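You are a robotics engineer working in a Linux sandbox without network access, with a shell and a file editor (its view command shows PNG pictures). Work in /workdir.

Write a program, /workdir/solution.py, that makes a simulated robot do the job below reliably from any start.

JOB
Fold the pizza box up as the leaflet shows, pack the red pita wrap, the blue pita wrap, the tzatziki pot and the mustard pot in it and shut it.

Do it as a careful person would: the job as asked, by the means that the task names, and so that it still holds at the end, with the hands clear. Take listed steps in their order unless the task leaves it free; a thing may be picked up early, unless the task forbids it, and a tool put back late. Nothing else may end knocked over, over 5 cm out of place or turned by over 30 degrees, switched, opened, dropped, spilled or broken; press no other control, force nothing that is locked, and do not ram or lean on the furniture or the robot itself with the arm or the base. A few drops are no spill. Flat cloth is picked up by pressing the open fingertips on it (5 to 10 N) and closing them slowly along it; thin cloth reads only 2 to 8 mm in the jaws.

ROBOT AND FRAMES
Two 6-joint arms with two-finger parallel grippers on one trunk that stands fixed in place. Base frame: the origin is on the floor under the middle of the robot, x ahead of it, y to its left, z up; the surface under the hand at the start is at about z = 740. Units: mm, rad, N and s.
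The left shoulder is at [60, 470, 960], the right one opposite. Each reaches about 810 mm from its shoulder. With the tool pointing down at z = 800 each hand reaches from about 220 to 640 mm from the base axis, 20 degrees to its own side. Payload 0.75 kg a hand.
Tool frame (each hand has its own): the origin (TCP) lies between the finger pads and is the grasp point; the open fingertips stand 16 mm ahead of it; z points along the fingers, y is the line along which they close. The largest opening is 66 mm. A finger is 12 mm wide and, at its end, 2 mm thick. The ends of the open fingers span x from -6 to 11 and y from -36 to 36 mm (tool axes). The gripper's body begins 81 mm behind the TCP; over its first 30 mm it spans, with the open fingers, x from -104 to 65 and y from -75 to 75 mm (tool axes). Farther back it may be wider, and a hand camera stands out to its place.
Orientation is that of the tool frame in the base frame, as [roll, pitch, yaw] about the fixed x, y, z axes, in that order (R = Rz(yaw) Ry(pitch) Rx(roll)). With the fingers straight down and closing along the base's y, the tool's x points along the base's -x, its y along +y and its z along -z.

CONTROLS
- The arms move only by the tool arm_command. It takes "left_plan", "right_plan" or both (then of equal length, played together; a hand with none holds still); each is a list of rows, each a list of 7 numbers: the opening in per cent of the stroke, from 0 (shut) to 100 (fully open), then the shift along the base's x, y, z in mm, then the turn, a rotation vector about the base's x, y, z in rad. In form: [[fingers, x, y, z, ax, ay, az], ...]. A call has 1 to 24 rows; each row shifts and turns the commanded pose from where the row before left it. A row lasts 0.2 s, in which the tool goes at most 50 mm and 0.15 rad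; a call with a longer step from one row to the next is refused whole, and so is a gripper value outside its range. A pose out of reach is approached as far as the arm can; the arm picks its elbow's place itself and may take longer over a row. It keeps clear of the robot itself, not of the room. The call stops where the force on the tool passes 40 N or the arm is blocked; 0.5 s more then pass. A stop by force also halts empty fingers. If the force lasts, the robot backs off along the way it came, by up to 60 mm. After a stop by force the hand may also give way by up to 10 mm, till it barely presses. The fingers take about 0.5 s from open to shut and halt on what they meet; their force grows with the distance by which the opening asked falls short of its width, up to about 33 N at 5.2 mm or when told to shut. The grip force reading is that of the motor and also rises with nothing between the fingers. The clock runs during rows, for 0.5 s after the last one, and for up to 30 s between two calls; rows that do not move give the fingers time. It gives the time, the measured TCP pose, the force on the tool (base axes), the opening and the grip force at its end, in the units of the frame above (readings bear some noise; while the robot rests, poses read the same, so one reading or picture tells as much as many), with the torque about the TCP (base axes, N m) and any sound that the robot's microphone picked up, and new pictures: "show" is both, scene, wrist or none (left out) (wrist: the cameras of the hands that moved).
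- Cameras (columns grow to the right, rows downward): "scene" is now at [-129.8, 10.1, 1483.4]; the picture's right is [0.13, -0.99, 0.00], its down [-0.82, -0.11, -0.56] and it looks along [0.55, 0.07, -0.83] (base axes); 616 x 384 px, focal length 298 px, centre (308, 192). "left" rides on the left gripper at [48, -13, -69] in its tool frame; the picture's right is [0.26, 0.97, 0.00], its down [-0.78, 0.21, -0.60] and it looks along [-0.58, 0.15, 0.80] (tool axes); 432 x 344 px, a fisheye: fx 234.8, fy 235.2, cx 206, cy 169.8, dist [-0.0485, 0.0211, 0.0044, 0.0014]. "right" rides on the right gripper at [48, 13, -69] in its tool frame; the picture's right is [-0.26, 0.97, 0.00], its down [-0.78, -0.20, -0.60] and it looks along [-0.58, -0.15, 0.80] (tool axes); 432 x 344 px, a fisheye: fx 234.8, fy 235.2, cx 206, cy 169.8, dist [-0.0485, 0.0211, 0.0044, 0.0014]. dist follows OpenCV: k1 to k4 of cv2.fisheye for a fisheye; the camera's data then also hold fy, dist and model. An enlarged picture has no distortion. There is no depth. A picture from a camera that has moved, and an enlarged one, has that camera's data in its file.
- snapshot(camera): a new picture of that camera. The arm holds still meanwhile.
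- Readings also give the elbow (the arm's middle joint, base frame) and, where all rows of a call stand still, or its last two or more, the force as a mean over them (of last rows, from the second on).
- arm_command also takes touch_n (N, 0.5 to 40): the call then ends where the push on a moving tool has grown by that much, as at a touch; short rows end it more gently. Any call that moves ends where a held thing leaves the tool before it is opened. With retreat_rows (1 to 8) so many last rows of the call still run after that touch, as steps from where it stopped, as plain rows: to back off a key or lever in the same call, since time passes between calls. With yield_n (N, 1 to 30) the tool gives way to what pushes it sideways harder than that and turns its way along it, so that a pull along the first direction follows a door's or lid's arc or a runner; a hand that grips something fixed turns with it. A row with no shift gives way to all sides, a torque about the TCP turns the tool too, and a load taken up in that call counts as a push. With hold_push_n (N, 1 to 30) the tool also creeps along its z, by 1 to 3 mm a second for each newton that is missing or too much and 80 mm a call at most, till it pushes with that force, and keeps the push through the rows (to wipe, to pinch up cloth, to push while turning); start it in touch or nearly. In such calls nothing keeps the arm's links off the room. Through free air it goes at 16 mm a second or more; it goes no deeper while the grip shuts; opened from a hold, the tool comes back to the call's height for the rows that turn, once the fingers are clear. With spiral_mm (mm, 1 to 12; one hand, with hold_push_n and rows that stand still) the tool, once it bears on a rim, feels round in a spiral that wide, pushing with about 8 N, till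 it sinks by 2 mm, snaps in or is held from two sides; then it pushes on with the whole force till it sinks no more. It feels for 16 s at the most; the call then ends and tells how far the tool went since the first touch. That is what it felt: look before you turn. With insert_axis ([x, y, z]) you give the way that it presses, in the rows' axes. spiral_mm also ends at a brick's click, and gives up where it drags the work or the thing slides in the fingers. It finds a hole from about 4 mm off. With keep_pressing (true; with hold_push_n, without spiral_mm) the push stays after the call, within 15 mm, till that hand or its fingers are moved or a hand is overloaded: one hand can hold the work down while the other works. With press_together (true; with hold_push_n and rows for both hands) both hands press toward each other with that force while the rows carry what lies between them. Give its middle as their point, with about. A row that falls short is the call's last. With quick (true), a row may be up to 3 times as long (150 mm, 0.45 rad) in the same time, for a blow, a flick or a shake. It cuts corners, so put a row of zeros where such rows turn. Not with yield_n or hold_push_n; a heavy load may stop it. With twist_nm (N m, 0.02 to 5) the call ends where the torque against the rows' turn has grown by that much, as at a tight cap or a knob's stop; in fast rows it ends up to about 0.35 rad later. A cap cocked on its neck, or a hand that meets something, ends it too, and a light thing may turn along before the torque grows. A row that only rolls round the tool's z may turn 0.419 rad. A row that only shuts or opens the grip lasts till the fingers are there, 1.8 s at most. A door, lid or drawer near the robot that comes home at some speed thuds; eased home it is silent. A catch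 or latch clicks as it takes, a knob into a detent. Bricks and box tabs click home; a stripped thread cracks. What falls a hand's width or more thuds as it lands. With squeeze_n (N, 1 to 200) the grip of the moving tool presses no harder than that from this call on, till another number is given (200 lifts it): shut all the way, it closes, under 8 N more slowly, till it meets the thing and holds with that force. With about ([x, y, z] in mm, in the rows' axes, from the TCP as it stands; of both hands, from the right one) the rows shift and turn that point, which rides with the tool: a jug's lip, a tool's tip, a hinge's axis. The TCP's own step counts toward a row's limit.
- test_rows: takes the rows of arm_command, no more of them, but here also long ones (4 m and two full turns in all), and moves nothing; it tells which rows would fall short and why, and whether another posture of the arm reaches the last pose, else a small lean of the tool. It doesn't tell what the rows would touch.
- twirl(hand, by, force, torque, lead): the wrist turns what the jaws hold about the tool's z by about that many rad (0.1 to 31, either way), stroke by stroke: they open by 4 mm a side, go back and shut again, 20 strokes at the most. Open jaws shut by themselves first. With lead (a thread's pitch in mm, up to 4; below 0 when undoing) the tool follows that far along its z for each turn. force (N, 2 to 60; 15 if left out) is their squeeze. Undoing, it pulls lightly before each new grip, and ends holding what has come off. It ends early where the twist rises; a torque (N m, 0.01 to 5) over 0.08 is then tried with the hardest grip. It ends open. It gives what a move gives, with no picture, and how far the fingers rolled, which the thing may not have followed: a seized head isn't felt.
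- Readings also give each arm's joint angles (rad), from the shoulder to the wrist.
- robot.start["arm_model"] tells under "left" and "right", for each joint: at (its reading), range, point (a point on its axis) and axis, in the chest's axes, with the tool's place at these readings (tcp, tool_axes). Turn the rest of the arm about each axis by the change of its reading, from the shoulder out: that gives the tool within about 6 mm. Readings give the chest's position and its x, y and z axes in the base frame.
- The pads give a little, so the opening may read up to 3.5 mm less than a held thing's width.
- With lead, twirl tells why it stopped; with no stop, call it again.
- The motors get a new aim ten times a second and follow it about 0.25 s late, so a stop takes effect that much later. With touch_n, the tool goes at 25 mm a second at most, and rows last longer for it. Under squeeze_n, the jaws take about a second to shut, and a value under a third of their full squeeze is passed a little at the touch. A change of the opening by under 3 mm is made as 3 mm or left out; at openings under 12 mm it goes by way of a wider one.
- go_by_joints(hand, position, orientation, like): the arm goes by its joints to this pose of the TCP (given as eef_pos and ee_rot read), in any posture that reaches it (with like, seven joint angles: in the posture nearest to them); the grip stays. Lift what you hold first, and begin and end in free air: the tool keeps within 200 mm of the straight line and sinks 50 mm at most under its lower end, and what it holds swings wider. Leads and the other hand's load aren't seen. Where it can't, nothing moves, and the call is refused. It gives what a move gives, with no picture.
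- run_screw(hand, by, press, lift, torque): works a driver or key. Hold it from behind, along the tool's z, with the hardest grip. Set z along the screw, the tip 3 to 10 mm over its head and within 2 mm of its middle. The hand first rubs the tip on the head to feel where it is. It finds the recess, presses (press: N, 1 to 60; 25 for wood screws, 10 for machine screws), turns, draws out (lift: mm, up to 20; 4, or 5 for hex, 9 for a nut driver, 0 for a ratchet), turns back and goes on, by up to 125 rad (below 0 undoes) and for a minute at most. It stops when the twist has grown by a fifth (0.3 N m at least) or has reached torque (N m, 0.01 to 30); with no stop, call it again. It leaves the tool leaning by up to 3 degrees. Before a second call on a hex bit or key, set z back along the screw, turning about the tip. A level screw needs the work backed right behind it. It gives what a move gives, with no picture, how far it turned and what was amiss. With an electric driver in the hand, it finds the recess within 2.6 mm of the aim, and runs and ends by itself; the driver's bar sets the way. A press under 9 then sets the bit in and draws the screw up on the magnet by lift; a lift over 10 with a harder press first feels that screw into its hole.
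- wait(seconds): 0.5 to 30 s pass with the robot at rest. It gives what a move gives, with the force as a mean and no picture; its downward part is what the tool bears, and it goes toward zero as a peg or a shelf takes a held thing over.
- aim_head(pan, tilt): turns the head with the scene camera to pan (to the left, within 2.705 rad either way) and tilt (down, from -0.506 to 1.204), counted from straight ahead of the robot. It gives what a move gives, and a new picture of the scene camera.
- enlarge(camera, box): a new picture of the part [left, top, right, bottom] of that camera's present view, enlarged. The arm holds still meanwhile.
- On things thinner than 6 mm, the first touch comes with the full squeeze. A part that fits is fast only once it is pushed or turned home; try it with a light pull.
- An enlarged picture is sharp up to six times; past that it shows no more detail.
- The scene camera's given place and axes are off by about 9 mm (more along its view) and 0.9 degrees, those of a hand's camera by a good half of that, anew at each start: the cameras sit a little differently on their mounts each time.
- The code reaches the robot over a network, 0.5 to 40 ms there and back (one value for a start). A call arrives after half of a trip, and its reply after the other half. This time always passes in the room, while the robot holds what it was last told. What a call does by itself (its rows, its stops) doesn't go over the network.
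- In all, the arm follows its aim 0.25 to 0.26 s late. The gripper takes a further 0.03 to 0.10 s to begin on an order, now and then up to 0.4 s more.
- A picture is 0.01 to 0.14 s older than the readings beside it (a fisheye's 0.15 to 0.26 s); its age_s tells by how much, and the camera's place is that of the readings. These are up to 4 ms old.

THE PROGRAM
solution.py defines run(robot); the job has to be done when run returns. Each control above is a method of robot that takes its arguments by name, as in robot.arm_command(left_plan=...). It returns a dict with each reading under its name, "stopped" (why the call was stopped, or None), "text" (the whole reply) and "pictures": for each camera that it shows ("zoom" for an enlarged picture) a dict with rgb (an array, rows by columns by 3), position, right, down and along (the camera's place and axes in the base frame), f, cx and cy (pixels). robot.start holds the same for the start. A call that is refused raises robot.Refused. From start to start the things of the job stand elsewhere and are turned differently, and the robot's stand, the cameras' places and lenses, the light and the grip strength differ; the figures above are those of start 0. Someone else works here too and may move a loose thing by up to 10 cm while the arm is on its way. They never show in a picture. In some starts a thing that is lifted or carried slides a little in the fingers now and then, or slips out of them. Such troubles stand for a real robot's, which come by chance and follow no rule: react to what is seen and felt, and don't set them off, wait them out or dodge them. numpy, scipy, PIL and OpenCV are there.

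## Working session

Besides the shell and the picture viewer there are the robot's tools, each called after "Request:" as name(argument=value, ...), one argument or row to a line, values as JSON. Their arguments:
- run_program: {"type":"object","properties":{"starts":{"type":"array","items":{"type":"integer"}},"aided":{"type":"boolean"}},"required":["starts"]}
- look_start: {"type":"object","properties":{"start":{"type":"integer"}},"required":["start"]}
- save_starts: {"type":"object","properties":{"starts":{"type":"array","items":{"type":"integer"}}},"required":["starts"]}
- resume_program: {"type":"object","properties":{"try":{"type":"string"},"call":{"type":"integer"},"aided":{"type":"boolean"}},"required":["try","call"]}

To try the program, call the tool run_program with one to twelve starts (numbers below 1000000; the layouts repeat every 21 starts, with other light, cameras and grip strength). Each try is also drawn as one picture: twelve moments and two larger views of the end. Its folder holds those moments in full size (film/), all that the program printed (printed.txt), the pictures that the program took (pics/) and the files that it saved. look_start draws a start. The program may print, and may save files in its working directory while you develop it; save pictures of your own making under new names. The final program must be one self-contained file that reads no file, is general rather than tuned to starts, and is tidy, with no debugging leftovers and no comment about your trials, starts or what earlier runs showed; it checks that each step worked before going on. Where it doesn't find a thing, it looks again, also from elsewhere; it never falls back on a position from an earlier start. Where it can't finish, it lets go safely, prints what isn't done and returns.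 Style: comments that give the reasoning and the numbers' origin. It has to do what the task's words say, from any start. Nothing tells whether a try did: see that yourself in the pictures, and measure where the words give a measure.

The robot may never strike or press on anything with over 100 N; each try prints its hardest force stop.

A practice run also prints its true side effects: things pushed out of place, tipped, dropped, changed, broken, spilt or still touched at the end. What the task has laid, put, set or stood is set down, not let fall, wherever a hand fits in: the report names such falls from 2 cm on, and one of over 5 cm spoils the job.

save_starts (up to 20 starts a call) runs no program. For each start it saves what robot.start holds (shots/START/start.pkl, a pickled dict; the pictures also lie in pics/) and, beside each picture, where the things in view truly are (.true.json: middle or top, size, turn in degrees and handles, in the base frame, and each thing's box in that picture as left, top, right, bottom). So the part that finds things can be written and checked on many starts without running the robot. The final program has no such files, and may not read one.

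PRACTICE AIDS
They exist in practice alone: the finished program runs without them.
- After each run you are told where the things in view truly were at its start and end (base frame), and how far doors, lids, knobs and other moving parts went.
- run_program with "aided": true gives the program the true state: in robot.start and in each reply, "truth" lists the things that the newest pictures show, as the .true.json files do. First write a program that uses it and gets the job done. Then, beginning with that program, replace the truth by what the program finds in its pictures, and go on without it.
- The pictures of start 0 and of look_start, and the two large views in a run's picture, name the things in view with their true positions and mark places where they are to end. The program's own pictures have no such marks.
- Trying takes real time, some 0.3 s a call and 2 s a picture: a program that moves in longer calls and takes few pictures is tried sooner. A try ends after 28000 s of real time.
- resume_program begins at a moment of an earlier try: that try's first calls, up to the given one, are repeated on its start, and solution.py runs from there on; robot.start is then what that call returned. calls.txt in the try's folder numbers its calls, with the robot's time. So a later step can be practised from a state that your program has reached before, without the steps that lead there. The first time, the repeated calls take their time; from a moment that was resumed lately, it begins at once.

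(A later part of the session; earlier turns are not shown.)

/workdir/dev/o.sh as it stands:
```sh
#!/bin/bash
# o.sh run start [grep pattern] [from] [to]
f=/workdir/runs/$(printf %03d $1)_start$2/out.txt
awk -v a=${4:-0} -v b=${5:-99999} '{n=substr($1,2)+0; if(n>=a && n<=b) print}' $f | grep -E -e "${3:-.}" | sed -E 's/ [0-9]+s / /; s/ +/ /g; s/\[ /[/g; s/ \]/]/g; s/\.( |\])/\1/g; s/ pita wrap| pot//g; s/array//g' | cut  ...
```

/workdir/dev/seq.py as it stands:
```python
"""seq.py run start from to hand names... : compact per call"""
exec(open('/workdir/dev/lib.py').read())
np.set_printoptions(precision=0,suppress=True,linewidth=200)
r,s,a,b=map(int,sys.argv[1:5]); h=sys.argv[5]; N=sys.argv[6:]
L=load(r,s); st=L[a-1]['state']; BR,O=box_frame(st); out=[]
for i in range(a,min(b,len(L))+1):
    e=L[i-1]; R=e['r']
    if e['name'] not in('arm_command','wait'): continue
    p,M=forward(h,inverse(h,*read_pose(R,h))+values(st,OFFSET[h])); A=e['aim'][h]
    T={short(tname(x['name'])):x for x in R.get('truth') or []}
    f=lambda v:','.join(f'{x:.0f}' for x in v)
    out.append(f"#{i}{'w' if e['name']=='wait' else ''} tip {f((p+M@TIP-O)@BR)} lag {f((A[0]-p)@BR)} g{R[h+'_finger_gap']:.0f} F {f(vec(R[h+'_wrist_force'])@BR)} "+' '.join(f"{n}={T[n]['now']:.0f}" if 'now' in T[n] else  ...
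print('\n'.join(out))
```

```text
truly, parts that move: pizza box right lid wing turns from 90 (shut) to 0 (open) degrees: 0 at the start, 0 to 172 on the way, 102.1 at the end; pizza box lid turns from 90 (shut) to 0 (open) degrees: 0 at the start, -1.9 to 94.3 on the way, 94.3 at the end; pizza box right back ear turns from 90 (shut) to 0 (open) degrees: 0 at the start, -67 to 147.1 on the way, 89.4 at the end; pizza box back wall turns from 90 (shut) to 0 (open) degrees: -0 at the start, -0.1 to 91.5 on the way, 87.6 at the end; pizza box right front ear turns from 90 (shut) to 0 (open) degrees: -0 at the start, -67.1 to 132.5 on the way, 89.6 at the end; pizza box lid flap turns from 90 (shut) to 0 (open) degrees: 0 at the start, 0 to 125.3 on the way, 85.5 at the end; pizza box wall top turns from 90 (shut) to 0 (open) degrees: 0 at the start, -0.1 to 97.3 on the way, 88.3 at the end; pizza box inner wall turns from 90 (shut) to 0 (open) degrees: 0 at the start, 0 to 109.4 on the way, 90.9 at the end

start 50: the program ran to its end; ended at 1302 s after 761 calls; force stops 0; side effects: none; picture: runs/076_start50/film.png
truly, at the start (base frame, mm): pizza box middle [381.0, 212.0, 741.0], turned 171.0 degrees; red pita wrap middle [560.0, 547.0, 757.0], turned -91.0 degrees; pizza box inside top [381.0, 210.0, 743.0], turned 171.0 degrees; blue pita wrap middle [313.0, -349.0, 757.0], turned -155.0 degrees; tzatziki pot middle [415.0, 501.0, 756.0], turned 41.0 degrees; mustard pot middle [470.0, -366.0, 756.0], turned 80.0 degrees; pizza box front wall middle [401.0, 342.0, 741.0], turned to -0.0 degrees (shut 90.0, open 0.0); pizza box wall top middle [405.0, 369.0, 741.0], turned to 0.0 degrees (shut 90.0, open 0.0); pizza box inner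 wall middle [410.0, 396.0, 741.0], turned to 0.0 degrees (shut 90.0, open 0.0); pizza box right front ear middle [277.0, 362.0, 741.0], turned to -0.0 degrees (shut 90.0, open 0.0); pizza box right side middle [256.0, 231.0, 741.0], turned to 0.0 degrees (shut 90.0, open 0.0); pizza box lid middle [342.0, -42.0, 741.0], turned to 0.0 degrees (shut 90.0, open 0.0); pizza box left front ear middle [526.0, 324.0, 741.0], turned to -0.0 degrees (shut 90.0, open 0.0); pizza box right lid wing middle [226.0, -28.0, 741.0], turned to 0.0 degrees (shut 90.0, open 0.0); pizza box left side middle [506.0, 193.0, 741.0], turned to 0.0 degrees (shut 90.0, open 0.0); pizza box back wall middle [361.0, 82.0, 741.0], turned to -0.0 degrees (shut 90.0, open 0.0)
truly, at the end (base frame, mm): pizza box middle [416.0, 101.0, 741.0], turned -180.0 degrees; red pita wrap middle [468.0, 109.0, 760.0], turned -180.0 degrees; pizza box inside top [416.0, 100.0, 743.0], turned -180.0 degrees; blue pita wrap middle [334.0, -393.0, 757.0], turned 91.0 degrees; tzatziki pot middle [405.0, 551.0, 756.0], turned 22.0 degrees; mustard pot middle [480.0, -394.0, 756.0], turned 82.0 degrees; pizza box lid flap middle [416.0, -233.0, 864.0], turned to 73.7 degrees (shut 90.0, open 0.0); pizza box wall top middle [416.0, 205.0, 791.0], turned to 88.8 degrees (shut 90.0, open 0.0); light bulb middle [200.0, 770.0, 1060.0], turned 90.0 degrees; pizza box inner wall middle [416.0, 201.0, 767.0], turned to 90.3 degrees (shut 90.0, open 0.0); pizza box right lid wing middle [323.0, -138.0, 822.0], turned to 102.4 degrees (shut 90.0, open 0.0); pizza box lid middle [416.0, -143.0, 803.0], turned to -1.8 degrees (shut 90.0, open 0.0); pizza box left lid wing middle [511.0, -138.0, 822.0], turned to 95.4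 degrees (shut 90.0, open 0.0); pizza box right side middle [314.0, 101.0, 766.0], turned to 89.5 degrees (shut 90.0, open 0.0)
truly, parts that move: pizza box front wall turns from 90 (shut) to 0 (open) degrees: -0 at the start, -0.2 to 90.6 on the way, 89.4 at the end; pizza box wall top turns from 90 (shut) to 0 (open) degrees: 0 at the start, -0.1 to 98.3 on the way, 88.8 at the end; pizza box inner wall turns from 90 (shut) to 0 (open) degrees: 0 at the start, -0.1 to 109.3 on the way, 90.3 at the end; pizza box right front ear turns from 90 (shut) to 0 (open) degrees: -0 at the start, -77.2 to 131.4 on the way, 89.6 at the end; pizza box right side turns from 90 (shut) to 0 (open) degrees: 0 at the start, 0 to 160.5 on the way, 89.5 at the end; pizza box lid turns from 90 (shut) to 0 (open) degrees: 0 at the start, -1.8 to 1.5 on the way, -1.8 at the end; pizza box left front ear turns from 90 (shut) to 0 (open) degrees: -0 at the start, -78.9 to 133.5 on the way, 89.6 at the end; pizza box right lid wing turns from 90 (shut) to 0 (open) degrees: 0 at the start, 0 to 172 on the way, 102.4 at the end
pack the blue pita wrap: the blue pita wrap is not under the hand
pack the blue pita wrap: the blue pita wrap is not under the hand
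pack the blue pita wrap: the blue pita wrap is not under the hand
pack the blue pita wrap: the blue pita wrap is not under the hand
pack the blue pita wrap: the blue pita wrap does not stay where it was seen
Not done: pack the blue pita wrap, pack the tzatziki pot, pack the mustard pot, shut the lid

start 51: the program ran to its end; ended at 1358 s after 786 calls; force stops 1, the hardest at 40 N; side effects: none; picture: runs/076_start51/film.png
truly, at the start (base frame, mm): pizza box middle [440.0, 49.0, 741.0], turned -178.0 degrees; red pita wrap middle [567.0, 480.0, 757.0], turned 115.0 degrees; pizza box inside top [440.0, 47.0, 743.0], turned -178.0 degrees; blue pita wrap middle [454.0, -490.0, 757.0], turned 80.0 degrees; tzatziki pot middle [402.0, 416.0, 756.0], turned -63.0 degrees; mustard pot middle [281.0, -305.0, 756.0], turned -124.0 degrees; pizza box right back ear middle [320.0, -87.0, 741.0], turned to 0.0 degrees (shut 90.0, open 0.0); pizza box right lid wing middle [335.0, -216.0, 741.0], turned to 0.0 degrees (shut 90.0, open 0.0); pizza box back wall middle [446.0, -82.0, 741.0], turned to -0.0 degrees (shut 90.0, open 0.0); pizza box lid middle [451.0, -208.0, 741.0], turned to 0.0 degrees (shut 90.0, open 0.0); pizza box right side middle [314.0, 44.0, 741.0], turned to 0.0 degrees (shut 90.0, open 0.0); pizza box right front ear middle [309.0, 176.0, 741.0], turned to -0.0 degrees (shut 90.0, open 0.0); pizza box front wall middle [435.0, 180.0, 741.0], turned to -0.0 degrees (shut 90.0, open 0.0); pizza box wall top middle [434.0, 208.0, 741.0], turned to 0.0 degrees (shut 90.0, open 0.0); pizza box left back ear middle [572.0, -76.0, 741.0], turned to 0.0 degrees (shut 90.0, open 0.0); pizza box inner wall middle [432.0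, 235.0, 741.0], turned to 0.0 degrees (shut 90.0, open 0.0)
truly, at the end (base frame, mm): pizza box middle [403.0, 87.0, 741.0], turned -180.0 degrees; red pita wrap middle [455.0, 88.0, 760.0], turned -180.0 degrees; tzatziki pot middle [405.0, 126.0, 759.0], turned 174.0 degrees; light bulb middle [200.0, 670.0, 1060.0], turned 90.0 degrees; light bulb middle [120.0, 670.0, 1060.0], turned 90.0 degrees; pizza box wall top middle [402.0, 191.0, 791.0], turned to 87.6 degrees (shut 90.0, open 0.0); pizza box front wall middle [402.0, 194.0, 766.0], turned to 89.4 degrees (shut 90.0, open 0.0); pizza box inner wall middle [402.0, 187.0, 767.0], turned to 91.6 degrees (shut 90.0, open 0.0); pizza box lid flap middle [402.0, 183.0, 764.0], turned to 85.5 degrees (shut 90.0, open 0.0); pizza box right side middle [301.0, 87.0, 766.0], turned to 89.8 degrees (shut 90.0, open 0.0); battery charger middle [370.0, 880.0, 839.0], turned -180.0 degrees
truly, parts that move: pizza box right back ear turns from 90 (shut) to 0 (open) degrees: 0 at the start, -75.6 to 147.1 on the way, 89.4 at the end; pizza box right lid wing turns from 90 (shut) to 0 (open) degrees: 0 at the start, 0 to 172 on the way, 102.2 at the end; pizza box back wall turns from 90 (shut) to 0 (open) degrees: -0 at the start, -0.5 to 91.4 on the way, 87.6 at the end; pizza box lid turns from 90 (shut) to 0 (open) degrees: 0 at the start, -1.9 to 94.3 on the way, 94.3 at the end; pizza box right side turns from 90 (shut) to 0 (open) degrees: 0 at the start, 0 to 160 on the way, 89.8 at the end; pizza box right front ear turns from 90 (shut) to 0 (open) degrees: -0 at the start, -75.7 to 127.9 on the way, 89.6 at the end; pizza box front wall turns from 90 (shut) to 0 (open) degrees: -0 at the start, -0.2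 to 90.6 on the way, 89.4 at the end; pizza box wall top turns from 90 (shut) to 0 (open) degrees: 0 at the start, -0.6 to 97.4 on the way, 87.6 at the end
pack the tzatziki pot: stopped in row 16 (left hand): the force on the tool passed its limit at 40 N (the readings are from after the stop); the commanded pose is now the measured one

start 54: the program ran to its end; ended at 1481 s after 881 calls; force stops 0; side effects: none; picture: runs/076_start54/film.png
truly, at the start (base frame, mm): pizza box middle [438.0, 43.0, 741.0], turned -177.0 degrees; red pita wrap middle [658.0, 428.0, 757.0], turned 61.0 degrees; pizza box inside top [438.0, 42.0, 743.0], turned -177.0 degrees; blue pita wrap middle [367.0, -406.0, 757.0], turned -104.0 degrees; tzatziki pot middle [384.0, 376.0, 756.0], turned 172.0 degrees; mustard pot middle [596.0, -436.0, 756.0], turned 27.0 degrees; pizza box right front ear middle [304.0, 168.0, 741.0], turned to -0.0 degrees (shut 90.0, open 0.0); pizza box right side middle [312.0, 36.0, 741.0], turned to 0.0 degrees (shut 90.0, open 0.0); pizza box front wall middle [430.0, 175.0, 741.0], turned to -0.0 degrees (shut 90.0, open 0.0); pizza box wall top middle [429.0, 202.0, 741.0], turned to 0.0 degrees (shut 90.0, open 0.0); pizza box inner wall middle [427.0, 230.0, 741.0], turned to 0.0 degrees (shut 90.0, open 0.0); pizza box right back ear middle [320.0, -94.0, 741.0], turned to 0.0 degrees (shut 90.0, open 0.0); pizza box right lid wing middle [337.0, -224.0, 741.0], turned to 0.0 degrees (shut 90.0, open 0.0); pizza box back wall middle [446.0, -88.0, 741.0], turned to -0.0 degrees (shut 90.0, open 0.0); pizza box lid middle [453.0, -213.0, 741.0], turned to 0.0 degrees (shut 90.0, open 0.0); pizza box left front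 ear middle [556.0, 183.0, 741.0], turned to -0.0 degrees (shut 90.0, open 0.0)
truly, at the end (base frame, mm): pizza box middle [420.0, 96.0, 741.0], turned 177.0 degrees; red pita wrap middle [472.0, 95.0, 760.0], turned -4.0 degrees; pizza box inside top [420.0, 94.0, 743.0], turned 177.0 degrees; blue pita wrap middle [365.0, 88.0, 760.0], turned 176.0 degrees; tzatziki pot middle [423.0, 138.0, 759.0], turned -156.0 degrees; mustard pot middle [420.0, 49.0, 759.0], turned -14.0 degrees; light bulb middle [200.0, 720.0, 1060.0], turned 90.0 degrees; pizza box wall top middle [426.0, 199.0, 791.0], turned to 87.6 degrees (shut 90.0, open 0.0); pizza box front wall middle [426.0, 203.0, 766.0], turned to 89.4 degrees (shut 90.0, open 0.0); pizza box inner wall middle [425.0, 195.0, 767.0], turned to 91.5 degrees (shut 90.0, open 0.0); pizza box lid flap middle [425.0, 191.0, 764.0], turned to 85.5 degrees (shut 90.0, open 0.0); pizza box right side middle [319.0, 101.0, 766.0], turned to 89.7 degrees (shut 90.0, open 0.0); pizza box right lid wing middle [327.0, 97.0, 768.0], turned to 102.0 degrees (shut 90.0, open 0.0)
truly, parts that move: pizza box right front ear turns from 90 (shut) to 0 (open) degrees: -0 at the start, -74.6 to 123.6 on the way, 89.6 at the end; pizza box right side turns from 90 (shut) to 0 (open) degrees: 0 at the start, 0 to 159.7 on the way, 89.7 at the end; pizza box front wall turns from 90 (shut) to 0 (open) degrees: -0 at the start, -0.2 to 90.6 on the way, 89.4 at the end; pizza box wall top turns from 90 (shut) to 0 (open) degrees: 0 at the start, -0.6 to 97.3 on the way, 87.6 at the end; pizza box inner wall turns from 90 (shut) to 0 (open) degrees: 0 at the start, -0.4 to 109.6 on the way, 91.5 at the end; pizza box right back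 ear turns from 90 (shut) to 0 (open) degrees: 0 at the start, -74.6 to 148.9 on the way, 89.4 at the end; pizza box right lid wing turns from 90 (shut) to 0 (open) degrees: 0 at the start, 0 to 172 on the way, 102 at the end; pizza box back wall turns from 90 (shut) to 0 (open) degrees: -0 at the start, -0.3 to 91.5 on the way, 87.6 at the end

start 55: the program ran to its end; ended at 975 s after 582 calls; force stops 0; side effects: none; picture: runs/076_start55/film.png
truly, at the start (base frame, mm): pizza box middle [449.0, 230.0, 741.0], turned 162.0 degrees; red pita wrap middle [610.0, 482.0, 757.0], turned 23.0 degrees; pizza box inside top [449.0, 228.0, 743.0], turned 162.0 degrees; blue pita wrap middle [562.0, -295.0, 757.0], turned -140.0 degrees; tzatziki pot middle [309.0, 533.0, 756.0], turned 174.0 degrees; mustard pot middle [367.0, -238.0, 756.0], turned 73.0 degrees; pizza box right lid wing middle [259.0, 17.0, 741.0], turned to 0.0 degrees (shut 90.0, open 0.0); pizza box lid middle [371.0, -15.0, 741.0], turned to 0.0 degrees (shut 90.0, open 0.0); pizza box right back ear middle [289.0, 144.0, 741.0], turned to 0.0 degrees (shut 90.0, open 0.0); pizza box lid flap middle [334.0, -131.0, 741.0], turned to 0.0 degrees (shut 90.0, open 0.0); pizza box back wall middle [409.0, 105.0, 741.0], turned to -0.0 degrees (shut 90.0, open 0.0); pizza box right front ear middle [369.0, 395.0, 741.0], turned to -0.0 degrees (shut 90.0, open 0.0); pizza box wall top middle [498.0, 382.0, 741.0], turned to 0.0 degrees (shut 90.0, open 0.0); pizza box front wall middle [489.0, 355.0, 741.0], turned to -0.0 degrees (shut 90.0, open 0.0); pizza box inner wall middle [506.0, 408.0, 741.0], turned to 0.0 degrees (shut 90.0, open 0.0); pizza box left lid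 wing middle [481.0, -54.0, 741.0], turned to 0.0 degrees (shut 90.0, open 0.0)
truly, at the end (base frame, mm): pizza box middle [402.0, 147.0, 742.0], turned -179.0 degrees; red pita wrap middle [610.0, 482.0, 757.0], turned 23.0 degrees; pizza box inside top [402.0, 145.0, 743.0], turned -179.0 degrees; blue pita wrap middle [513.0, -391.0, 757.0], turned 90.0 degrees; tzatziki pot middle [309.0, 533.0, 756.0], turned 174.0 degrees; mustard pot middle [373.0, -391.0, 756.0], turned 52.0 degrees; pizza box wall top middle [400.0, 290.0, 778.0], turned to 41.7 degrees (shut 90.0, open 0.0); pizza box inner wall middle [401.0, 270.0, 794.0], turned to 64.1 degrees (shut 90.0, open 0.0); pizza box front wall middle [401.0, 272.0, 758.0], turned to 42.4 degrees (shut 90.0, open 0.0); pizza box right front ear middle [329.0, 250.0, 766.0], turned to 87.6 degrees (shut 90.0, open 0.0); pizza box left front ear middle [473.0, 252.0, 766.0], turned to 87.6 degrees (shut 90.0, open 0.0); pizza box lid flap middle [407.0, -232.0, 742.0], turned to 0.2 degrees (shut 90.0, open 0.0); pizza box right side middle [301.0, 146.0, 766.0], turned to 90.9 degrees (shut 90.0, open 0.0); pizza box left side middle [503.0, 148.0, 766.0], turned to 90.9 degrees (shut 90.0, open 0.0); pizza box right lid wing middle [289.0, -115.0, 742.0], turned to 0.1 degrees (shut 90.0, open 0.0); pizza box lid middle [405.0, -110.0, 741.0], turned to 0.1 degrees (shut 90.0, open 0.0)
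truly, parts that move: pizza box right lid wing turns from 90 (shut) to 0 (open) degrees: 0 at the start, 0 to 0.2 on the way, 0.1 at the end; pizza box lid turns from 90 (shut) to 0 (open) degrees: 0 at the start, -0.5 to 0.1 on the way, 0.1 at the end; pizza box right back ear turns from 90 (shut) to 0 (open) degrees: 0 at the start, -73.9 to 149.1 on the way, 87.6 at the end; pizza box lid flap turns from 90 (shut) to 0 (open) degrees: 0 at the start, 0 to 0.3 on the way, 0.2 at the end; pizza box back wall turns from 90 (shut) to 0 (open) degrees: -0 at the start, -0.2 to 0.5 on the way, -0.1 at the end; pizza box right front ear turns from 90 (shut) to 0 (open) degrees: -0 at the start, -74 to 128.9 on the way, 87.6 at the end; pizza box wall top turns from 90 (shut) to 0 (open) degrees: 0 at the start, -1.2 to 80 on the way, 41.7 at the end; pizza box front wall turns from 90 (shut) to 0 (open) degrees: -0 at the start, -0.2 to 90.6 on the way, 42.4 at the end
make room: the blue pita wrap is not under the hand
latch the tabs: the tabs have not both clicked
latch the tabs: the tabs have not both clicked
latch the tabs: the tabs have not both clicked
latch the tabs: the tabs have not both clicked
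latch the tabs: the tabs have not both clicked
Not done: latch the tabs, fold the back wall, lift the lid flap, lift the far wing, lift the near wing, fold the far wing, fold the near wing, fold the lid flap, lower the tray, pack the red pita wrap, pack the blue pita wrap, pack the tzatziki pot, pack the mustard pot, shut the lid

start 56: the program ran to its end; ended at 223 s after 170 calls; force stops 0; side effects: none; picture: runs/076_start56/film.png
truly, at the start (base frame, mm): pizza box middle [428.0, 116.0, 741.0], turned 158.0 degrees; red pita wrap middle [392.0, 493.0, 757.0], turned -121.0 degrees; pizza box inside top [428.0, 114.0, 743.0], turned 158.0 degrees; blue pita wrap middle [531.0, -413.0, 757.0], turned -7.0 degrees; tzatziki pot middle [326.0, 352.0, 756.0], turned 31.0 degrees; mustard pot middle [417.0, -347.0, 756.0], turned 177.0 degrees; pizza box inner wall middle [497.0, 289.0, 741.0], turned to 0.0 degrees (shut 90.0, open 0.0); pizza box wall top middle [487.0, 264.0, 741.0], turned to -0.0 degrees (shut 90.0, open 0.0); pizza box front wall middle [476.0, 238.0, 741.0], turned to -0.0 degrees (shut 90.0, open 0.0); pizza box right front ear middle [360.0, 285.0, 741.0], turned to -0.0 degrees (shut 90.0, open 0.0); pizza box right lid wing middle [224.0, -84.0, 741.0], turned to 0.0 degrees (shut 90.0, open 0.0); pizza box left front ear middle [594.0, 193.0, 741.0], turned to -0.0 degrees (shut 90.0, open 0.0); pizza box lid middle [333.0, -123.0, 741.0], turned to 0.0 degrees (shut 90.0, open 0.0); pizza box right side middle [311.0, 162.0, 741.0], turned to 0.0 degrees (shut 90.0, open 0.0); pizza box right back ear middle [263.0, 41.0, 741.0], turned to 0.0 degrees (shut 90.0, open 0.0); pizza box back wall middle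 [380.0, -6.0, 741.0], turned to -0.0 degrees (shut 90.0, open 0.0)
truly, at the end (base frame, mm): pizza box middle [428.0, 116.0, 741.0], turned 158.0 degrees; red pita wrap middle [382.0, 534.0, 757.0], turned 90.0 degrees; pizza box inside top [428.0, 114.0, 743.0], turned 158.0 degrees; blue pita wrap middle [521.0, -410.0, 757.0], turned 91.0 degrees; tzatziki pot middle [522.0, 431.0, 756.0], turned 20.0 degrees; mustard pot middle [417.0, -347.0, 756.0], turned 177.0 degrees; light bulb middle [200.0, 670.0, 1060.0], turned 90.0 degrees; pizza box right front ear middle [360.0, 285.0, 741.0], turned to -0.0 degrees (shut 90.0, open 0.0); light bulb middle [120.0, 670.0, 1060.0], turned 90.0 degrees; pizza box lid flap middle [289.0, -236.0, 741.0], turned to 0.0 degrees (shut 90.0, open 0.0); pizza box inner wall middle [497.0, 289.0, 741.0], turned to 0.0 degrees (shut 90.0, open 0.0); pizza box wall top middle [487.0, 264.0, 741.0], turned to -0.0 degrees (shut 90.0, open 0.0); pizza box front wall middle [476.0, 238.0, 741.0], turned to -0.0 degrees (shut 90.0, open 0.0); pizza box right side middle [311.0, 162.0, 741.0], turned to 0.0 degrees (shut 90.0, open 0.0); pizza box left lid wing middle [440.0, -169.0, 741.0], turned to 0.0 degrees (shut 90.0, open 0.0); pizza box lid middle [333.0, -123.0, 741.0], turned to 0.0 degrees (shut 90.0, open 0.0)
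truly, parts that move: pizza box inner wall turns from 90 (shut) to 0 (open) degrees: 0 at the start, 0 to 0 on the way, 0 at the end; pizza box wall top turns from 90 (shut) to 0 (open) degrees: -0 at the start, -0 to -0 on the way, -0 at the end; pizza box front wall turns from 90 (shut) to 0 (open) degrees: -0 at the start, -0 to -0 on the way, -0 at the end; pizza box right front ear turns from 90 (shut) to 0 (open) degrees: -0 at the start, -0 to -0 on the way, -0 at the end; pizza box right lid wing turns from 90 (shut) to 0 (open) degrees: 0 at the start, 0 to 0 on the way, 0 at the end; pizza box left front ear turns from 90 (shut) to 0 (open) degrees: -0 at the start, -0 to -0 on the way, -0 at the end; pizza box lid turns from 90 (shut) to 0 (open) degrees: 0 at the start, 0 to 0 on the way, 0 at the end; pizza box right side turns from 90 (shut) to 0 (open) degrees: 0 at the start, 0 to 0 on the way, 0 at the end
make room: there is no room for the mustard pot
make room: the tzatziki pot is not to be seen
make room: the tzatziki pot is not to be seen
make room: the tzatziki pot is not to be seen
make room: the tzatziki pot is not to be seen
Not done: make room, lift the near side, lift the far side, fold the near side, fold the far side, fold the near front ear, fold the far front ear, fold the near back ear, fold the far back ear, raise the front wall, roll the front wall over, latch the tabs, fold the back wall, lift the lid flap, lift the far wing, lift the near wing, fold the far wing, fold the near wing, fold the lid flap, lower the tray, pack the red pita wrap, pack the blue pita wrap, pack the tzatziki pot, pack the mustard pot, shut the lid

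start 58: the program ran to its end; ended at 215 s after 164 calls; force stops 0; side effects: none; picture: runs/076_start58/film.png
truly, at the start (base frame, mm): pizza box middle [381.0, 103.0, 741.0], turned -164.0 degrees; red pita wrap middle [288.0, 561.0, 757.0], turned -142.0 degrees; pizza box inside top [381.0, 101.0, 743.0], turned -164.0 degrees; blue pita wrap middle [472.0, -403.0, 757.0], turned 158.0 degrees; tzatziki pot middle [270.0, 373.0, 756.0], turned -76.0 degrees; mustard pot middle [293.0, -365.0, 756.0], turned -3.0 degrees; pizza box right back ear middle [296.0, -58.0, 741.0], turned to 0.0 degrees (shut 90.0, open 0.0); pizza box right lid wing middle [342.0, -180.0, 741.0], turned to 0.0 degrees (shut 90.0, open 0.0); pizza box back wall middle [418.0, -23.0, 741.0], turned to -0.0 degrees (shut 90.0, open 0.0); pizza box lid middle [453.0, -144.0, 741.0], turned to 0.0 degrees (shut 90.0, open 0.0); pizza box right side middle [260.0, 68.0, 741.0], turned to 0.0 degrees (shut 90.0, open 0.0); pizza box inner wall middle [329.0, 282.0, 741.0], turned to 0.0 degrees (shut 90.0, open 0.0); pizza box wall top middle [337.0, 256.0, 741.0], turned to 0.0 degrees (shut 90.0, open 0.0); pizza box front wall middle [344.0, 229.0, 741.0], turned to -0.0 degrees (shut 90.0, open 0.0); pizza box lid flap middle [487.0, -261.0, 741.0], turned to 0.0 degrees (shut 90.0, open 0.0); pizza box left front ear middle [465.0, 265.0, 741.0], turned to -0.0 degrees (shut 90.0, open 0.0)
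truly, at the end (base frame, mm): pizza box middle [381.0, 103.0, 741.0], turned -164.0 degrees; red pita wrap middle [288.0, 561.0, 757.0], turned -142.0 degrees; pizza box inside top [381.0, 101.0, 743.0], turned -164.0 degrees; blue pita wrap middle [467.0, -413.0, 757.0], turned 91.0 degrees; tzatziki pot middle [290.0, 426.0, 756.0], turned 134.0 degrees; mustard pot middle [293.0, -365.0, 756.0], turned -3.0 degrees; pizza box inner wall middle [329.0, 282.0, 741.0], turned to 0.0 degrees (shut 90.0, open 0.0); pizza box wall top middle [337.0, 256.0, 741.0], turned to 0.0 degrees (shut 90.0, open 0.0); pizza box front wall middle [344.0, 229.0, 741.0], turned to -0.0 degrees (shut 90.0, open 0.0); pizza box left front ear middle [465.0, 265.0, 741.0], turned to -0.0 degrees (shut 90.0, open 0.0); light bulb middle [150.0, 720.0, 1060.0], turned 90.0 degrees; pizza box lid flap middle [487.0, -261.0, 741.0], turned to 0.0 degrees (shut 90.0, open 0.0); pizza box right lid wing middle [342.0, -180.0, 741.0], turned to 0.0 degrees (shut 90.0, open 0.0); pizza box right front ear middle [223.0, 195.0, 741.0], turned to -0.0 degrees (shut 90.0, open 0.0); pizza box lid middle [453.0, -144.0, 741.0], turned to 0.0 degrees (shut 90.0, open 0.0); pizza box left side middle [502.0, 138.0, 741.0], turned to 0.0 degrees (shut 90.0, open 0.0)
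truly, parts that move: pizza box right back ear turns from 90 (shut) to 0 (open) degrees: 0 at the start, 0 to 0 on the way, 0 at the end; pizza box right lid wing turns from 90 (shut) to 0 (open) degrees: 0 at the start, 0 to 0 on the way, 0 at the end; pizza box back wall turns from 90 (shut) to 0 (open) degrees: -0 at the start, -0 to -0 on the way, -0 at the end; pizza box lid turns from 90 (shut) to 0 (open) degrees: 0 at the start, 0 to 0 on the way, 0 at the end; pizza box right side turns from 90 (shut) to 0 (open) degrees: 0 at the start, 0 to 0 on the way, 0 at the end; pizza box inner wall turns from 90 (shut) to 0 (open) degrees: 0 at the start, 0 to 0 on the way, 0 at the end; pizza box wall top turns from 90 (shut) to 0 (open) degrees: 0 at the start, 0 to 0 on the way, 0 at the end; pizza box front wall turns from 90 (shut) to 0 (open) degrees: -0 at the start, -0 to -0 on the way, -0 at the end
make room: there is no room for the mustard pot
make room: there is no room for the mustard pot
make room: there is no room for the mustard pot
make room: there is no room for the mustard pot
make room: there is no room for the mustard pot
Not done: make room, lift the near side, lift the far side, fold the near side, fold the far side, fold the near front ear, fold the far front ear, fold the near back ear, fold the far back ear, raise the front wall, roll the front wall over, latch the tabs, fold the back wall, lift the lid flap, lift the far wing, lift the near wing, fold the far wing, fold the near wing, fold the lid flap, lower the tray, pack the red pita wrap, pack the blue pita wrap, pack the tzatziki pot, pack the mustard pot, shut the lid

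start 59: the program ran to its end; ended at 1355 s after 757 calls; force stops 0; side effects: none; picture: runs/076_start59/film.png
truly, at the start (base frame, mm): pizza box middle [408.0, 104.0, 741.0], turned 170.0 degrees; red pita wrap middle [550.0, 432.0, 757.0], turned -138.0 degrees; pizza box inside top [407.0, 103.0, 743.0], turned 170.0 degrees; blue pita wrap middle [521.0, -430.0, 757.0], turned -67.0 degrees; tzatziki pot middle [309.0, 378.0, 756.0], turned 58.0 degrees; mustard pot middle [335.0, -362.0, 756.0], turned -9.0 degrees; pizza box lid middle [365.0, -149.0, 741.0], turned to 0.0 degrees (shut 90.0, open 0.0); pizza box right side middle [283.0, 125.0, 741.0], turned to 0.0 degrees (shut 90.0, open 0.0); pizza box right lid wing middle [249.0, -133.0, 741.0], turned to 0.0 degrees (shut 90.0, open 0.0); pizza box back wall middle [386.0, -25.0, 741.0], turned to -0.0 degrees (shut 90.0, open 0.0); pizza box right front ear middle [305.0, 256.0, 741.0], turned to -0.0 degrees (shut 90.0, open 0.0); pizza box right back ear middle [262.0, -3.0, 741.0], turned to 0.0 degrees (shut 90.0, open 0.0); pizza box lid flap middle [344.0, -269.0, 741.0], turned to 0.0 degrees (shut 90.0, open 0.0); pizza box front wall middle [430.0, 234.0, 741.0], turned to -0.0 degrees (shut 90.0, open 0.0); pizza box left lid wing middle [479.0, -172.0, 741.0], turned to 0.0 degrees (shut 90.0, open 0.0); pizza box wall top middle [434.0, 261.0, 741.0], turned to -0.0 degrees (shut 90.0, open 0.0)
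truly, at the end (base frame, mm): pizza box middle [411.0, 101.0, 741.0], turned 180.0 degrees; tzatziki pot middle [412.0, 144.0, 759.0], turned -91.0 degrees; pizza box wall top middle [412.0, 204.0, 791.0], turned to 86.8 degrees (shut 90.0, open 0.0); pizza box front wall middle [412.0, 208.0, 766.0], turned to 89.4 degrees (shut 90.0, open 0.0); pizza box inner wall middle [412.0, 200.0, 767.0], turned to 92.3 degrees (shut 90.0, open 0.0); pizza box lid flap middle [412.0, 196.0, 764.0], turned to 85.5 degrees (shut 90.0, open 0.0); pizza box right side middle [310.0, 101.0, 766.0], turned to 89.8 degrees (shut 90.0, open 0.0); pizza box right lid wing middle [318.0, 97.0, 768.0], turned to 102.0 degrees (shut 90.0, open 0.0); pizza box lid middle [411.0, 94.0, 787.0], turned to 94.3 degrees (shut 90.0, open 0.0); battery charger middle [370.0, 880.0, 839.0], turned -180.0 degrees
truly, parts that move: pizza box lid turns from 90 (shut) to 0 (open) degrees: 0 at the start, -2 to 94.3 on the way, 94.3 at the end; pizza box right side turns from 90 (shut) to 0 (open) degrees: 0 at the start, 0 to 159.2 on the way, 89.8 at the end; pizza box right lid wing turns from 90 (shut) to 0 (open) degrees: 0 at the start, 0 to 172 on the way, 102 at the end; pizza box back wall turns from 90 (shut) to 0 (open) degrees: -0 at the start, -0.7 to 91.4 on the way, 87.6 at the end; pizza box right front ear turns from 90 (shut) to 0 (open) degrees: -0 at the start, -73.3 to 122.8 on the way, 89.6 at the end; pizza box right back ear turns from 90 (shut) to 0 (open) degrees: 0 at the start, -73.3 to 148.7 on the way, 89.4 at the end; pizza box lid flap turns from 90 (shut) to 0 (open) degrees: 0 at the start, 0 to 121.3 on the way, 85.5 at the end; pizza box front wall turns from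 90 (shut) to 0 (open) degrees: -0 at the start, -0.2 to 90.6 on the way, 89.4 at the end

start 60: the program ran to its end; ended at 1341 s after 784 calls; force stops 0; side effects: none; picture: runs/076_start60/film.png
truly, at the start (base frame, mm): pizza box middle [398.0, 43.0, 741.0], turned 161.0 degrees; red pita wrap middle [612.0, 402.0, 757.0], turned 76.0 degrees; pizza box inside top [397.0, 42.0, 743.0], turned 161.0 degrees; blue pita wrap middle [503.0, -300.0, 757.0], turned 105.0 degrees; tzatziki pot middle [462.0, 443.0, 756.0], turned -73.0 degrees; mustard pot middle [439.0, -424.0, 756.0], turned -36.0 degrees; pizza box right front ear middle [323.0, 210.0, 741.0], turned to -0.0 degrees (shut 90.0, open 0.0); pizza box front wall middle [441.0, 167.0, 741.0], turned to -0.0 degrees (shut 90.0, open 0.0); pizza box wall top middle [450.0, 193.0, 741.0], turned to 0.0 degrees (shut 90.0, open 0.0); pizza box inner wall middle [459.0, 219.0, 741.0], turned to 0.0 degrees (shut 90.0, open 0.0); pizza box right side middle [278.0, 85.0, 741.0], turned to 0.0 degrees (shut 90.0, open 0.0); pizza box left front ear middle [560.0, 126.0, 741.0], turned to -0.0 degrees (shut 90.0, open 0.0); pizza box right back ear middle [235.0, -38.0, 741.0], turned to 0.0 degrees (shut 90.0, open 0.0); pizza box left side middle [517.0, 1.0, 741.0], turned to 0.0 degrees (shut 90.0, open 0.0); pizza box right lid wing middle [201.0, -164.0, 741.0], turned to 0.0 degrees (shut 90.0, open 0.0); pizza box back wall middle [354.0, -81.0, 741.0], turned to -0.0 degrees (shut 90.0, open 0.0)
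truly, at the end (base frame, mm): pizza box middle [404.0, 88.0, 741.0], turned 179.0 degrees; red pita wrap middle [457.0, 90.0, 760.0], turned -1.0 degrees; tzatziki pot middle [407.0, 129.0, 759.0], turned 9.0 degrees; pizza box wall top middle [406.0, 191.0, 791.0], turned to 88.5 degrees (shut 90.0, open 0.0); pizza box front wall middle [406.0, 195.0, 766.0], turned to 89.4 degrees (shut 90.0, open 0.0); pizza box inner wall middle [406.0, 188.0, 767.0], turned to 90.7 degrees (shut 90.0, open 0.0); pizza box lid flap middle [406.0, 183.0, 764.0], turned to 85.6 degrees (shut 90.0, open 0.0); pizza box right side middle [303.0, 89.0, 766.0], turned to 89.6 degrees (shut 90.0, open 0.0); pizza box lid middle [404.0, 81.0, 788.0], turned to 94.1 degrees (shut 90.0, open 0.0); pizza box right lid wing middle [311.0, 85.0, 768.0], turned to 102.1 degrees (shut 90.0, open 0.0)
truly, parts that move: pizza box right front ear turns from 90 (shut) to 0 (open) degrees: -0 at the start, -75 to 128.9 on the way, 89.6 at the end; pizza box front wall turns from 90 (shut) to 0 (open) degrees: -0 at the start, -0.2 to 90.6 on the way, 89.4 at the end; pizza box wall top turns from 90 (shut) to 0 (open) degrees: 0 at the start, -0.2 to 97.4 on the way, 88.5 at the end; pizza box inner wall turns from 90 (shut) to 0 (open) degrees: 0 at the start, -0.4 to 109.4 on the way, 90.7 at the end; pizza box right side turns from 90 (shut) to 0 (open) degrees: 0 at the start, 0 to 159.7 on the way, 89.6 at the end; pizza box left front ear turns from 90 (shut) to 0 (open) degrees: -0 at the start, -78.9 to 136.3 on the way, 89.6 at the end; pizza box right back ear turns from 90 (shut) to 0 (open) degrees: 0 at the start, -75 to 147.1 on the way, 89.4 at the end; pizza box left side turns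 from 90 (shut) to 0 (open) degrees: 0 at the start, 0 to 161.4 on the way, 89.7 at the end

start 62: the program ran to its end; ended at 1326 s after 754 calls; force stops 0; side effects: none; picture: runs/076_start62/film.png
truly, at the start (base frame, mm): pizza box middle [433.0, 134.0, 741.0], turned 174.0 degrees; red pita wrap middle [529.0, 485.0, 757.0], turned -78.0 degrees; pizza box inside top [433.0, 132.0, 743.0], turned 174.0 degrees; blue pita wrap middle [485.0, -350.0, 757.0], turned 26.0 degrees; tzatziki pot middle [379.0, 525.0, 756.0], turned 124.0 degrees; mustard pot middle [248.0, -264.0, 756.0], turned -35.0 degrees; pizza box right lid wing middle [291.0, -114.0, 741.0], turned to 0.0 degrees (shut 90.0, open 0.0); pizza box right back ear middle [295.0, 17.0, 741.0], turned to 0.0 degrees (shut 90.0, open 0.0); pizza box inner wall middle [452.0, 320.0, 741.0], turned to 0.0 degrees (shut 90.0, open 0.0); pizza box wall top middle [449.0, 292.0, 741.0], turned to 0.0 degrees (shut 90.0, open 0.0); pizza box front wall middle [446.0, 265.0, 741.0], turned to -0.0 degrees (shut 90.0, open 0.0); pizza box right front ear middle [321.0, 278.0, 741.0], turned to -0.0 degrees (shut 90.0, open 0.0); pizza box lid middle [407.0, -122.0, 741.0], turned to 0.0 degrees (shut 90.0, open 0.0); pizza box back wall middle [420.0, 3.0, 741.0], turned to -0.0 degrees (shut 90.0, open 0.0); pizza box right side middle [308.0, 147.0, 741.0], turned to 0.0 degrees (shut 90.0, open 0.0); pizza box left front ear middle [572.0, 253.0, 741.0], turned to -0.0 degrees (shut 90.0, open 0.0)
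truly, at the end (base frame, mm): pizza box middle [414.0, 83.0, 741.0], turned 179.0 degrees; red pita wrap middle [471.0, 79.0, 760.0], turned 178.0 degrees; blue pita wrap middle [361.0, 81.0, 760.0], turned 0.0 degrees; tzatziki pot middle [416.0, 123.0, 759.0], turned 26.0 degrees; mustard pot middle [422.0, 37.0, 759.0], turned -124.0 degrees; pizza box wall top middle [417.0, 187.0, 791.0], turned to 88.3 degrees (shut 90.0, open 0.0); pizza box front wall middle [417.0, 190.0, 766.0], turned to 89.4 degrees (shut 90.0, open 0.0); pizza box inner wall middle [416.0, 183.0, 767.0], turned to 90.8 degrees (shut 90.0, open 0.0); pizza box lid flap middle [416.0, 178.0, 764.0], turned to 85.5 degrees (shut 90.0, open 0.0)
truly, parts that move: pizza box right lid wing turns from 90 (shut) to 0 (open) degrees: 0 at the start, 0 to 171.7 on the way, 101.9 at the end; pizza box right back ear turns from 90 (shut) to 0 (open) degrees: 0 at the start, -71.3 to 145.7 on the way, 89.4 at the end; pizza box inner wall turns from 90 (shut) to 0 (open) degrees: 0 at the start, -0.1 to 109.7 on the way, 90.8 at the end; pizza box wall top turns from 90 (shut) to 0 (open) degrees: 0 at the start, -0.1 to 97.7 on the way, 88.3 at the end; pizza box front wall turns from 90 (shut) to 0 (open) degrees: -0 at the start, -0.2 to 90.6 on the way, 89.4 at the end; pizza box right front ear turns from 90 (shut) to 0 (open) degrees: -0 at the start, -71.3 to 129.2 on the way, 89.6 at the end; pizza box lid turns from 90 (shut) to 0 (open) degrees: 0 at the start, -2 to 94.3 on the way, 94.3 at the end; pizza box back wall turns from 90 (shut) to 0 (open) degrees: -0 at the start, -0.4 to 91.4 on the way, 87.6 at the end
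```

```bash
cd /workdir; echo 45; bash dev/o.sh 76 45 . 335 360; python3 dev/seq.py 76 45 343 352 left Nside NBear Bwall Pbox; echo 50; bash dev/o.sh 76 50 "blue|SETB" 0 | tail -22; echo 56;  bash dev/o.sh 76 56 . 85 | head -40
```

```text
45
#335 look [393.6 144.2 1.8] q=0.97 [0.6 0.2 -0.2]
#337 look [393.5 144.2 1.7] q=0.96 [0.5 0.2 -0.3]
#339 find red [581.3 433.7 180.9] 0.9 err [8.3 1.7] 1 z=757.0 tilt=0
#340 find blue [509.7 -392.7 177.4] 0.8 err [1.7 0.3] -3 z=757.0 tilt=0
#341 find tzatziki [304 508.3 8.3] 1.0 err [2 2.3] 0 z=756.0 tilt=0
#342 find mustard [312.1 -392.4 17.4] 1.0 err [-3.9 -0.4] 0 z=756.0 tilt=0
#344 look [393.6 144.2 1.8] q=0.96 [0.6 0.2 -0.2]
#347 drag (([-0.9, 30.5, 2.6]), ([0., -0., -1])) (([27.8, -250.7, 4.1]), ([0., 0., -1]))
#348 leg (([12.3, 1.9]), ([1.1, -2.1, -0.1]), ([-5.3, 0.1, 4.9])) (([3.8, 0.9]), ([1.9, 0.7, -0.1]), ([0.7, 2.5, 10.9]))
#349 look [400.9 146.3 0.7] q=0.99 [0.9 0.3 -0.3] Nside=104/91
#352 look [401.1 146.2 0.6] q=0.99 [1.1 0.2 -0.4] Nside=104/91
#353 look! [401.1 146.2 0.6] q=1.00 [1.1 0.2 -0.4] Nside=102/91 NBear=-18
#355 look [401.1 146.1 0.6] q=0.99 [1.1 0.1 -0.4]
#357 landed ('right', ([-3.3, -1.9, -0.5]))
#359 look [400.4 145.3 0.6] q=0.99 [0.4 0.3 -0.4]
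#343 tip -0,33,116 lag 0,-3,-2 g0 F -4,5,-1 Nside=91 Bwall=-0 Pbox=393,144,742/-178t0 
#345 tip 2,29,31 lag -2,0,-3 g0 F 1,-0,2 Nside=91 Bwall=-0 Pbox=393,144,742/-178t0 
#346 tip -1,29,13 lag 1,1,0 g0 F 2,-1,2 Nside=91 Bwall=-0 Pbox=393,144,742/-178t0 
#347 tip -1,30,3 lag 1,-0,-0 g0 F 3,-3,6 Nside=91 Bwall=-0 Pbox=394,145,741/-178t0 
#348 tip 11,34,3 lag 1,-2,-0 g0 F -5,0,5 Nside=91 Bwall=-0 Pbox=400,146,741/-179t0 
#350 tip 12,36,31 lag -1,-2,2 g0 F -1,-0,-3 Nside=91 Bwall=-0 Pbox=400,146,742/-179t0 
#351 tip -57,331,195 lag 2,-3,-1 g0 F 5,-1,-0 Nside=91 Pbox=400,146,742/-179t0 
50
#703 wrist blue right (-30, -5) 112.9 [-13.9 -5.2 21.1] 0.4 err [-16.4 -5] 18 z=757.0 tilt=0
#707 wrist blue right (-25, -5) 97.8 [13.4 4.4 -19] 1.0 err [-3 -0.5] -1 z=757.0 tilt=0
#711 wrist blue right (-30, -5) 112.7 [-13.6 -2 14.7] 0.3 err [-16.7 -2.6] 14 z=757.0 tilt=0
#711 SETBACK pack the blue the blue is not under the hand
#714 == pack the blue
#717 find blue [331.3 -392.7 177.8] 0.9 err [-2.7 0.3] -3 z=757.0 tilt=0
#721 wrist blue right (-30, -5) 112.9 [-14.7 -3.8 22] 0.3 err [-17.4 -3.5] 19 z=757.0 tilt=0
#721 SETBACK pack the blue the blue is not under the hand
#724 == pack the blue
#727 find blue [331.3 -392.7 177.8] 0.9 err [-2.7 0.3] -3 z=757.0 tilt=0
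#731 wrist blue right (-30, -5) 112.9 [-15.8 -3.8 23.2] 0.3 err [-18.4 -3.5] 20 z=757.0 tilt=0
#731 SETBACK pack the blue the blue is not under the hand
#734 == pack the blue
#737 find blue [331.3 -392.7 177.8] 0.9 err [-2.7 0.3] -3 z=757.0 tilt=0
#741 wrist blue right (-30, -5) 112.9 [-19.9 -0.1 17.8] 0.2 err [-22.6 0.1] 15 z=757.0 tilt=0
#741 SETBACK pack the blue the blue is not under the hand
#744 == pack the blue
#747 find blue [331.3 -392.7 177.8] 0.9 err [-2.7 0.3] -3 z=757.0 tilt=0
#751 wrist blue right (-30, -5) 112.9 [-16.8 -1.3 16] 0.4 err [-19.5 -1.1] 13 z=757.0 tilt=0
#754 wrist blue right (-30, -10) 95.4 [8.2 -0.3 -16.1] 1.0 err [-11.3 -1.3] -3 z=757.0 tilt=0
#757 wrist blue right (-30, -5) 112.9 [-14.1 -3.1 20.8] 0.3 err [-25.4 -4.4] 17 z=757.0 tilt=0
#757 SETBACK pack the blue the blue does not stay where it was seen
56
#92 survey [1 1 1 1 1 1 1 1 1 1 1 1 1 1 1 1 1 1 1 1 1 1 1 1 1 1 1 1 1 1] [1.2 0.4 -0.5 -3.7 -1.5 1.3] [0.3 -0.1 -0.3 -0.6 -1.4 -0.4]
#92 == make room
#94 look [434.9 116.3 -21.6] q=1.00 [6.9 0.3 0.4]
#96 find red [398.4 496.5 329.8] 0.9 err [6.4 3.5] 1 z=757.0 tilt=0
#97 find blue [536.7 -416 85.1] 0.9 err [5.7 -3] 2 z=757.0 tilt=0
#98 find tzatziki [332.2 352.1 12.7] 1.0 err [6.2 0.1] 0 z=756.0 tilt=0
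#99 find mustard [422.9 -346.9 22.1] 1.0 err [5.9 0.1] 0 z=756.0 tilt=0
#99 aside red [398.4 496.5 329.8] [390 535 0]
#102 wrist red left (0, 0) 233.6 [0 -3.3 -0.3] 1.0 err [6.5 0.3] 0 z=757.0 tilt=0
#107 grip 38.8 [1.7 -0.5 2.4]
#108 grip 38.8 [2.6 -1.2 2.3]
#111 grip 38.8 [0.9 -0.8 -0.1]
#114 aside blue [536.7 -416 85.1] [530 -410 0]
#117 wrist blue right (0, 0) 236.0 [3 1.4 -2.6] 1.0 err [8.7 -1.6] -1 z=757.0 tilt=0
#119 landed ('right', ([1.6, -0.7, 2]))
#122 grip 39.1 [2.1 -1.6 2.3]
#123 grip 39.1 [-1.9 0.8 0.6]
#126 grip 39.1 [0.3 -0.2 1.1]
#129 aside tzatziki [332.2 352.1 12.7] [530 430 0]
#132 wrist tzatziki left (0, 0) 234.0 [1.1 0.5 1.1] 1.0 err [7.3 0.7] 0 z=756.0 tilt=0
#137 grip 49.0 [2.2 -0.7 0.7]
#138 grip 49.0 [0.6 0.7 1.4]
#141 grip 49.0 [-0.6 0.7 -0.3]
#144 SETBACK make room there is no room for the mustard
#145 == make room
#147 look [434.9 116.3 -21.6] q=1.00 [6.9 0.3 0.4]
#149 find red [391.8 537.7 179.5] 1.0 err [9.8 3.7] -1 z=757.0 tilt=0
#150 find blue [535.7 -409.6 177.5] 0.9 err [14.7 0.4] -4 z=757.0 tilt=0
#150 SETBACK make room the tzatziki is not to be seen
#151 == make room
#153 look [434.9 116.3 -21.6] q=1.00 [6.9 0.3 0.4]
#155 find red [391.9 537.7 179.5] 1.0 err [9.9 3.7] -0 z=757.0 tilt=0
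#156 find blue [535.7 -409.6 177.5] 0.9 err [14.7 0.4] -3 z=757.0 tilt=0
#156 SETBACK make room the tzatziki is not to be seen
#157 == make room
#159 look [434.9 116.3 -21.6] q=1.00 [6.9 0.3 0.4]
#161 find red [391.9 537.8 179.5] 1.0 err [9.9 3.8] -0 z=757.0 tilt=0
#162 find blue [535.7 -409.6 177.5] 0.9 err [14.7 0.4] -3 z=757.0 tilt=0
#162 SETBACK make room the tzatziki is not to be seen
#163 == make room
```

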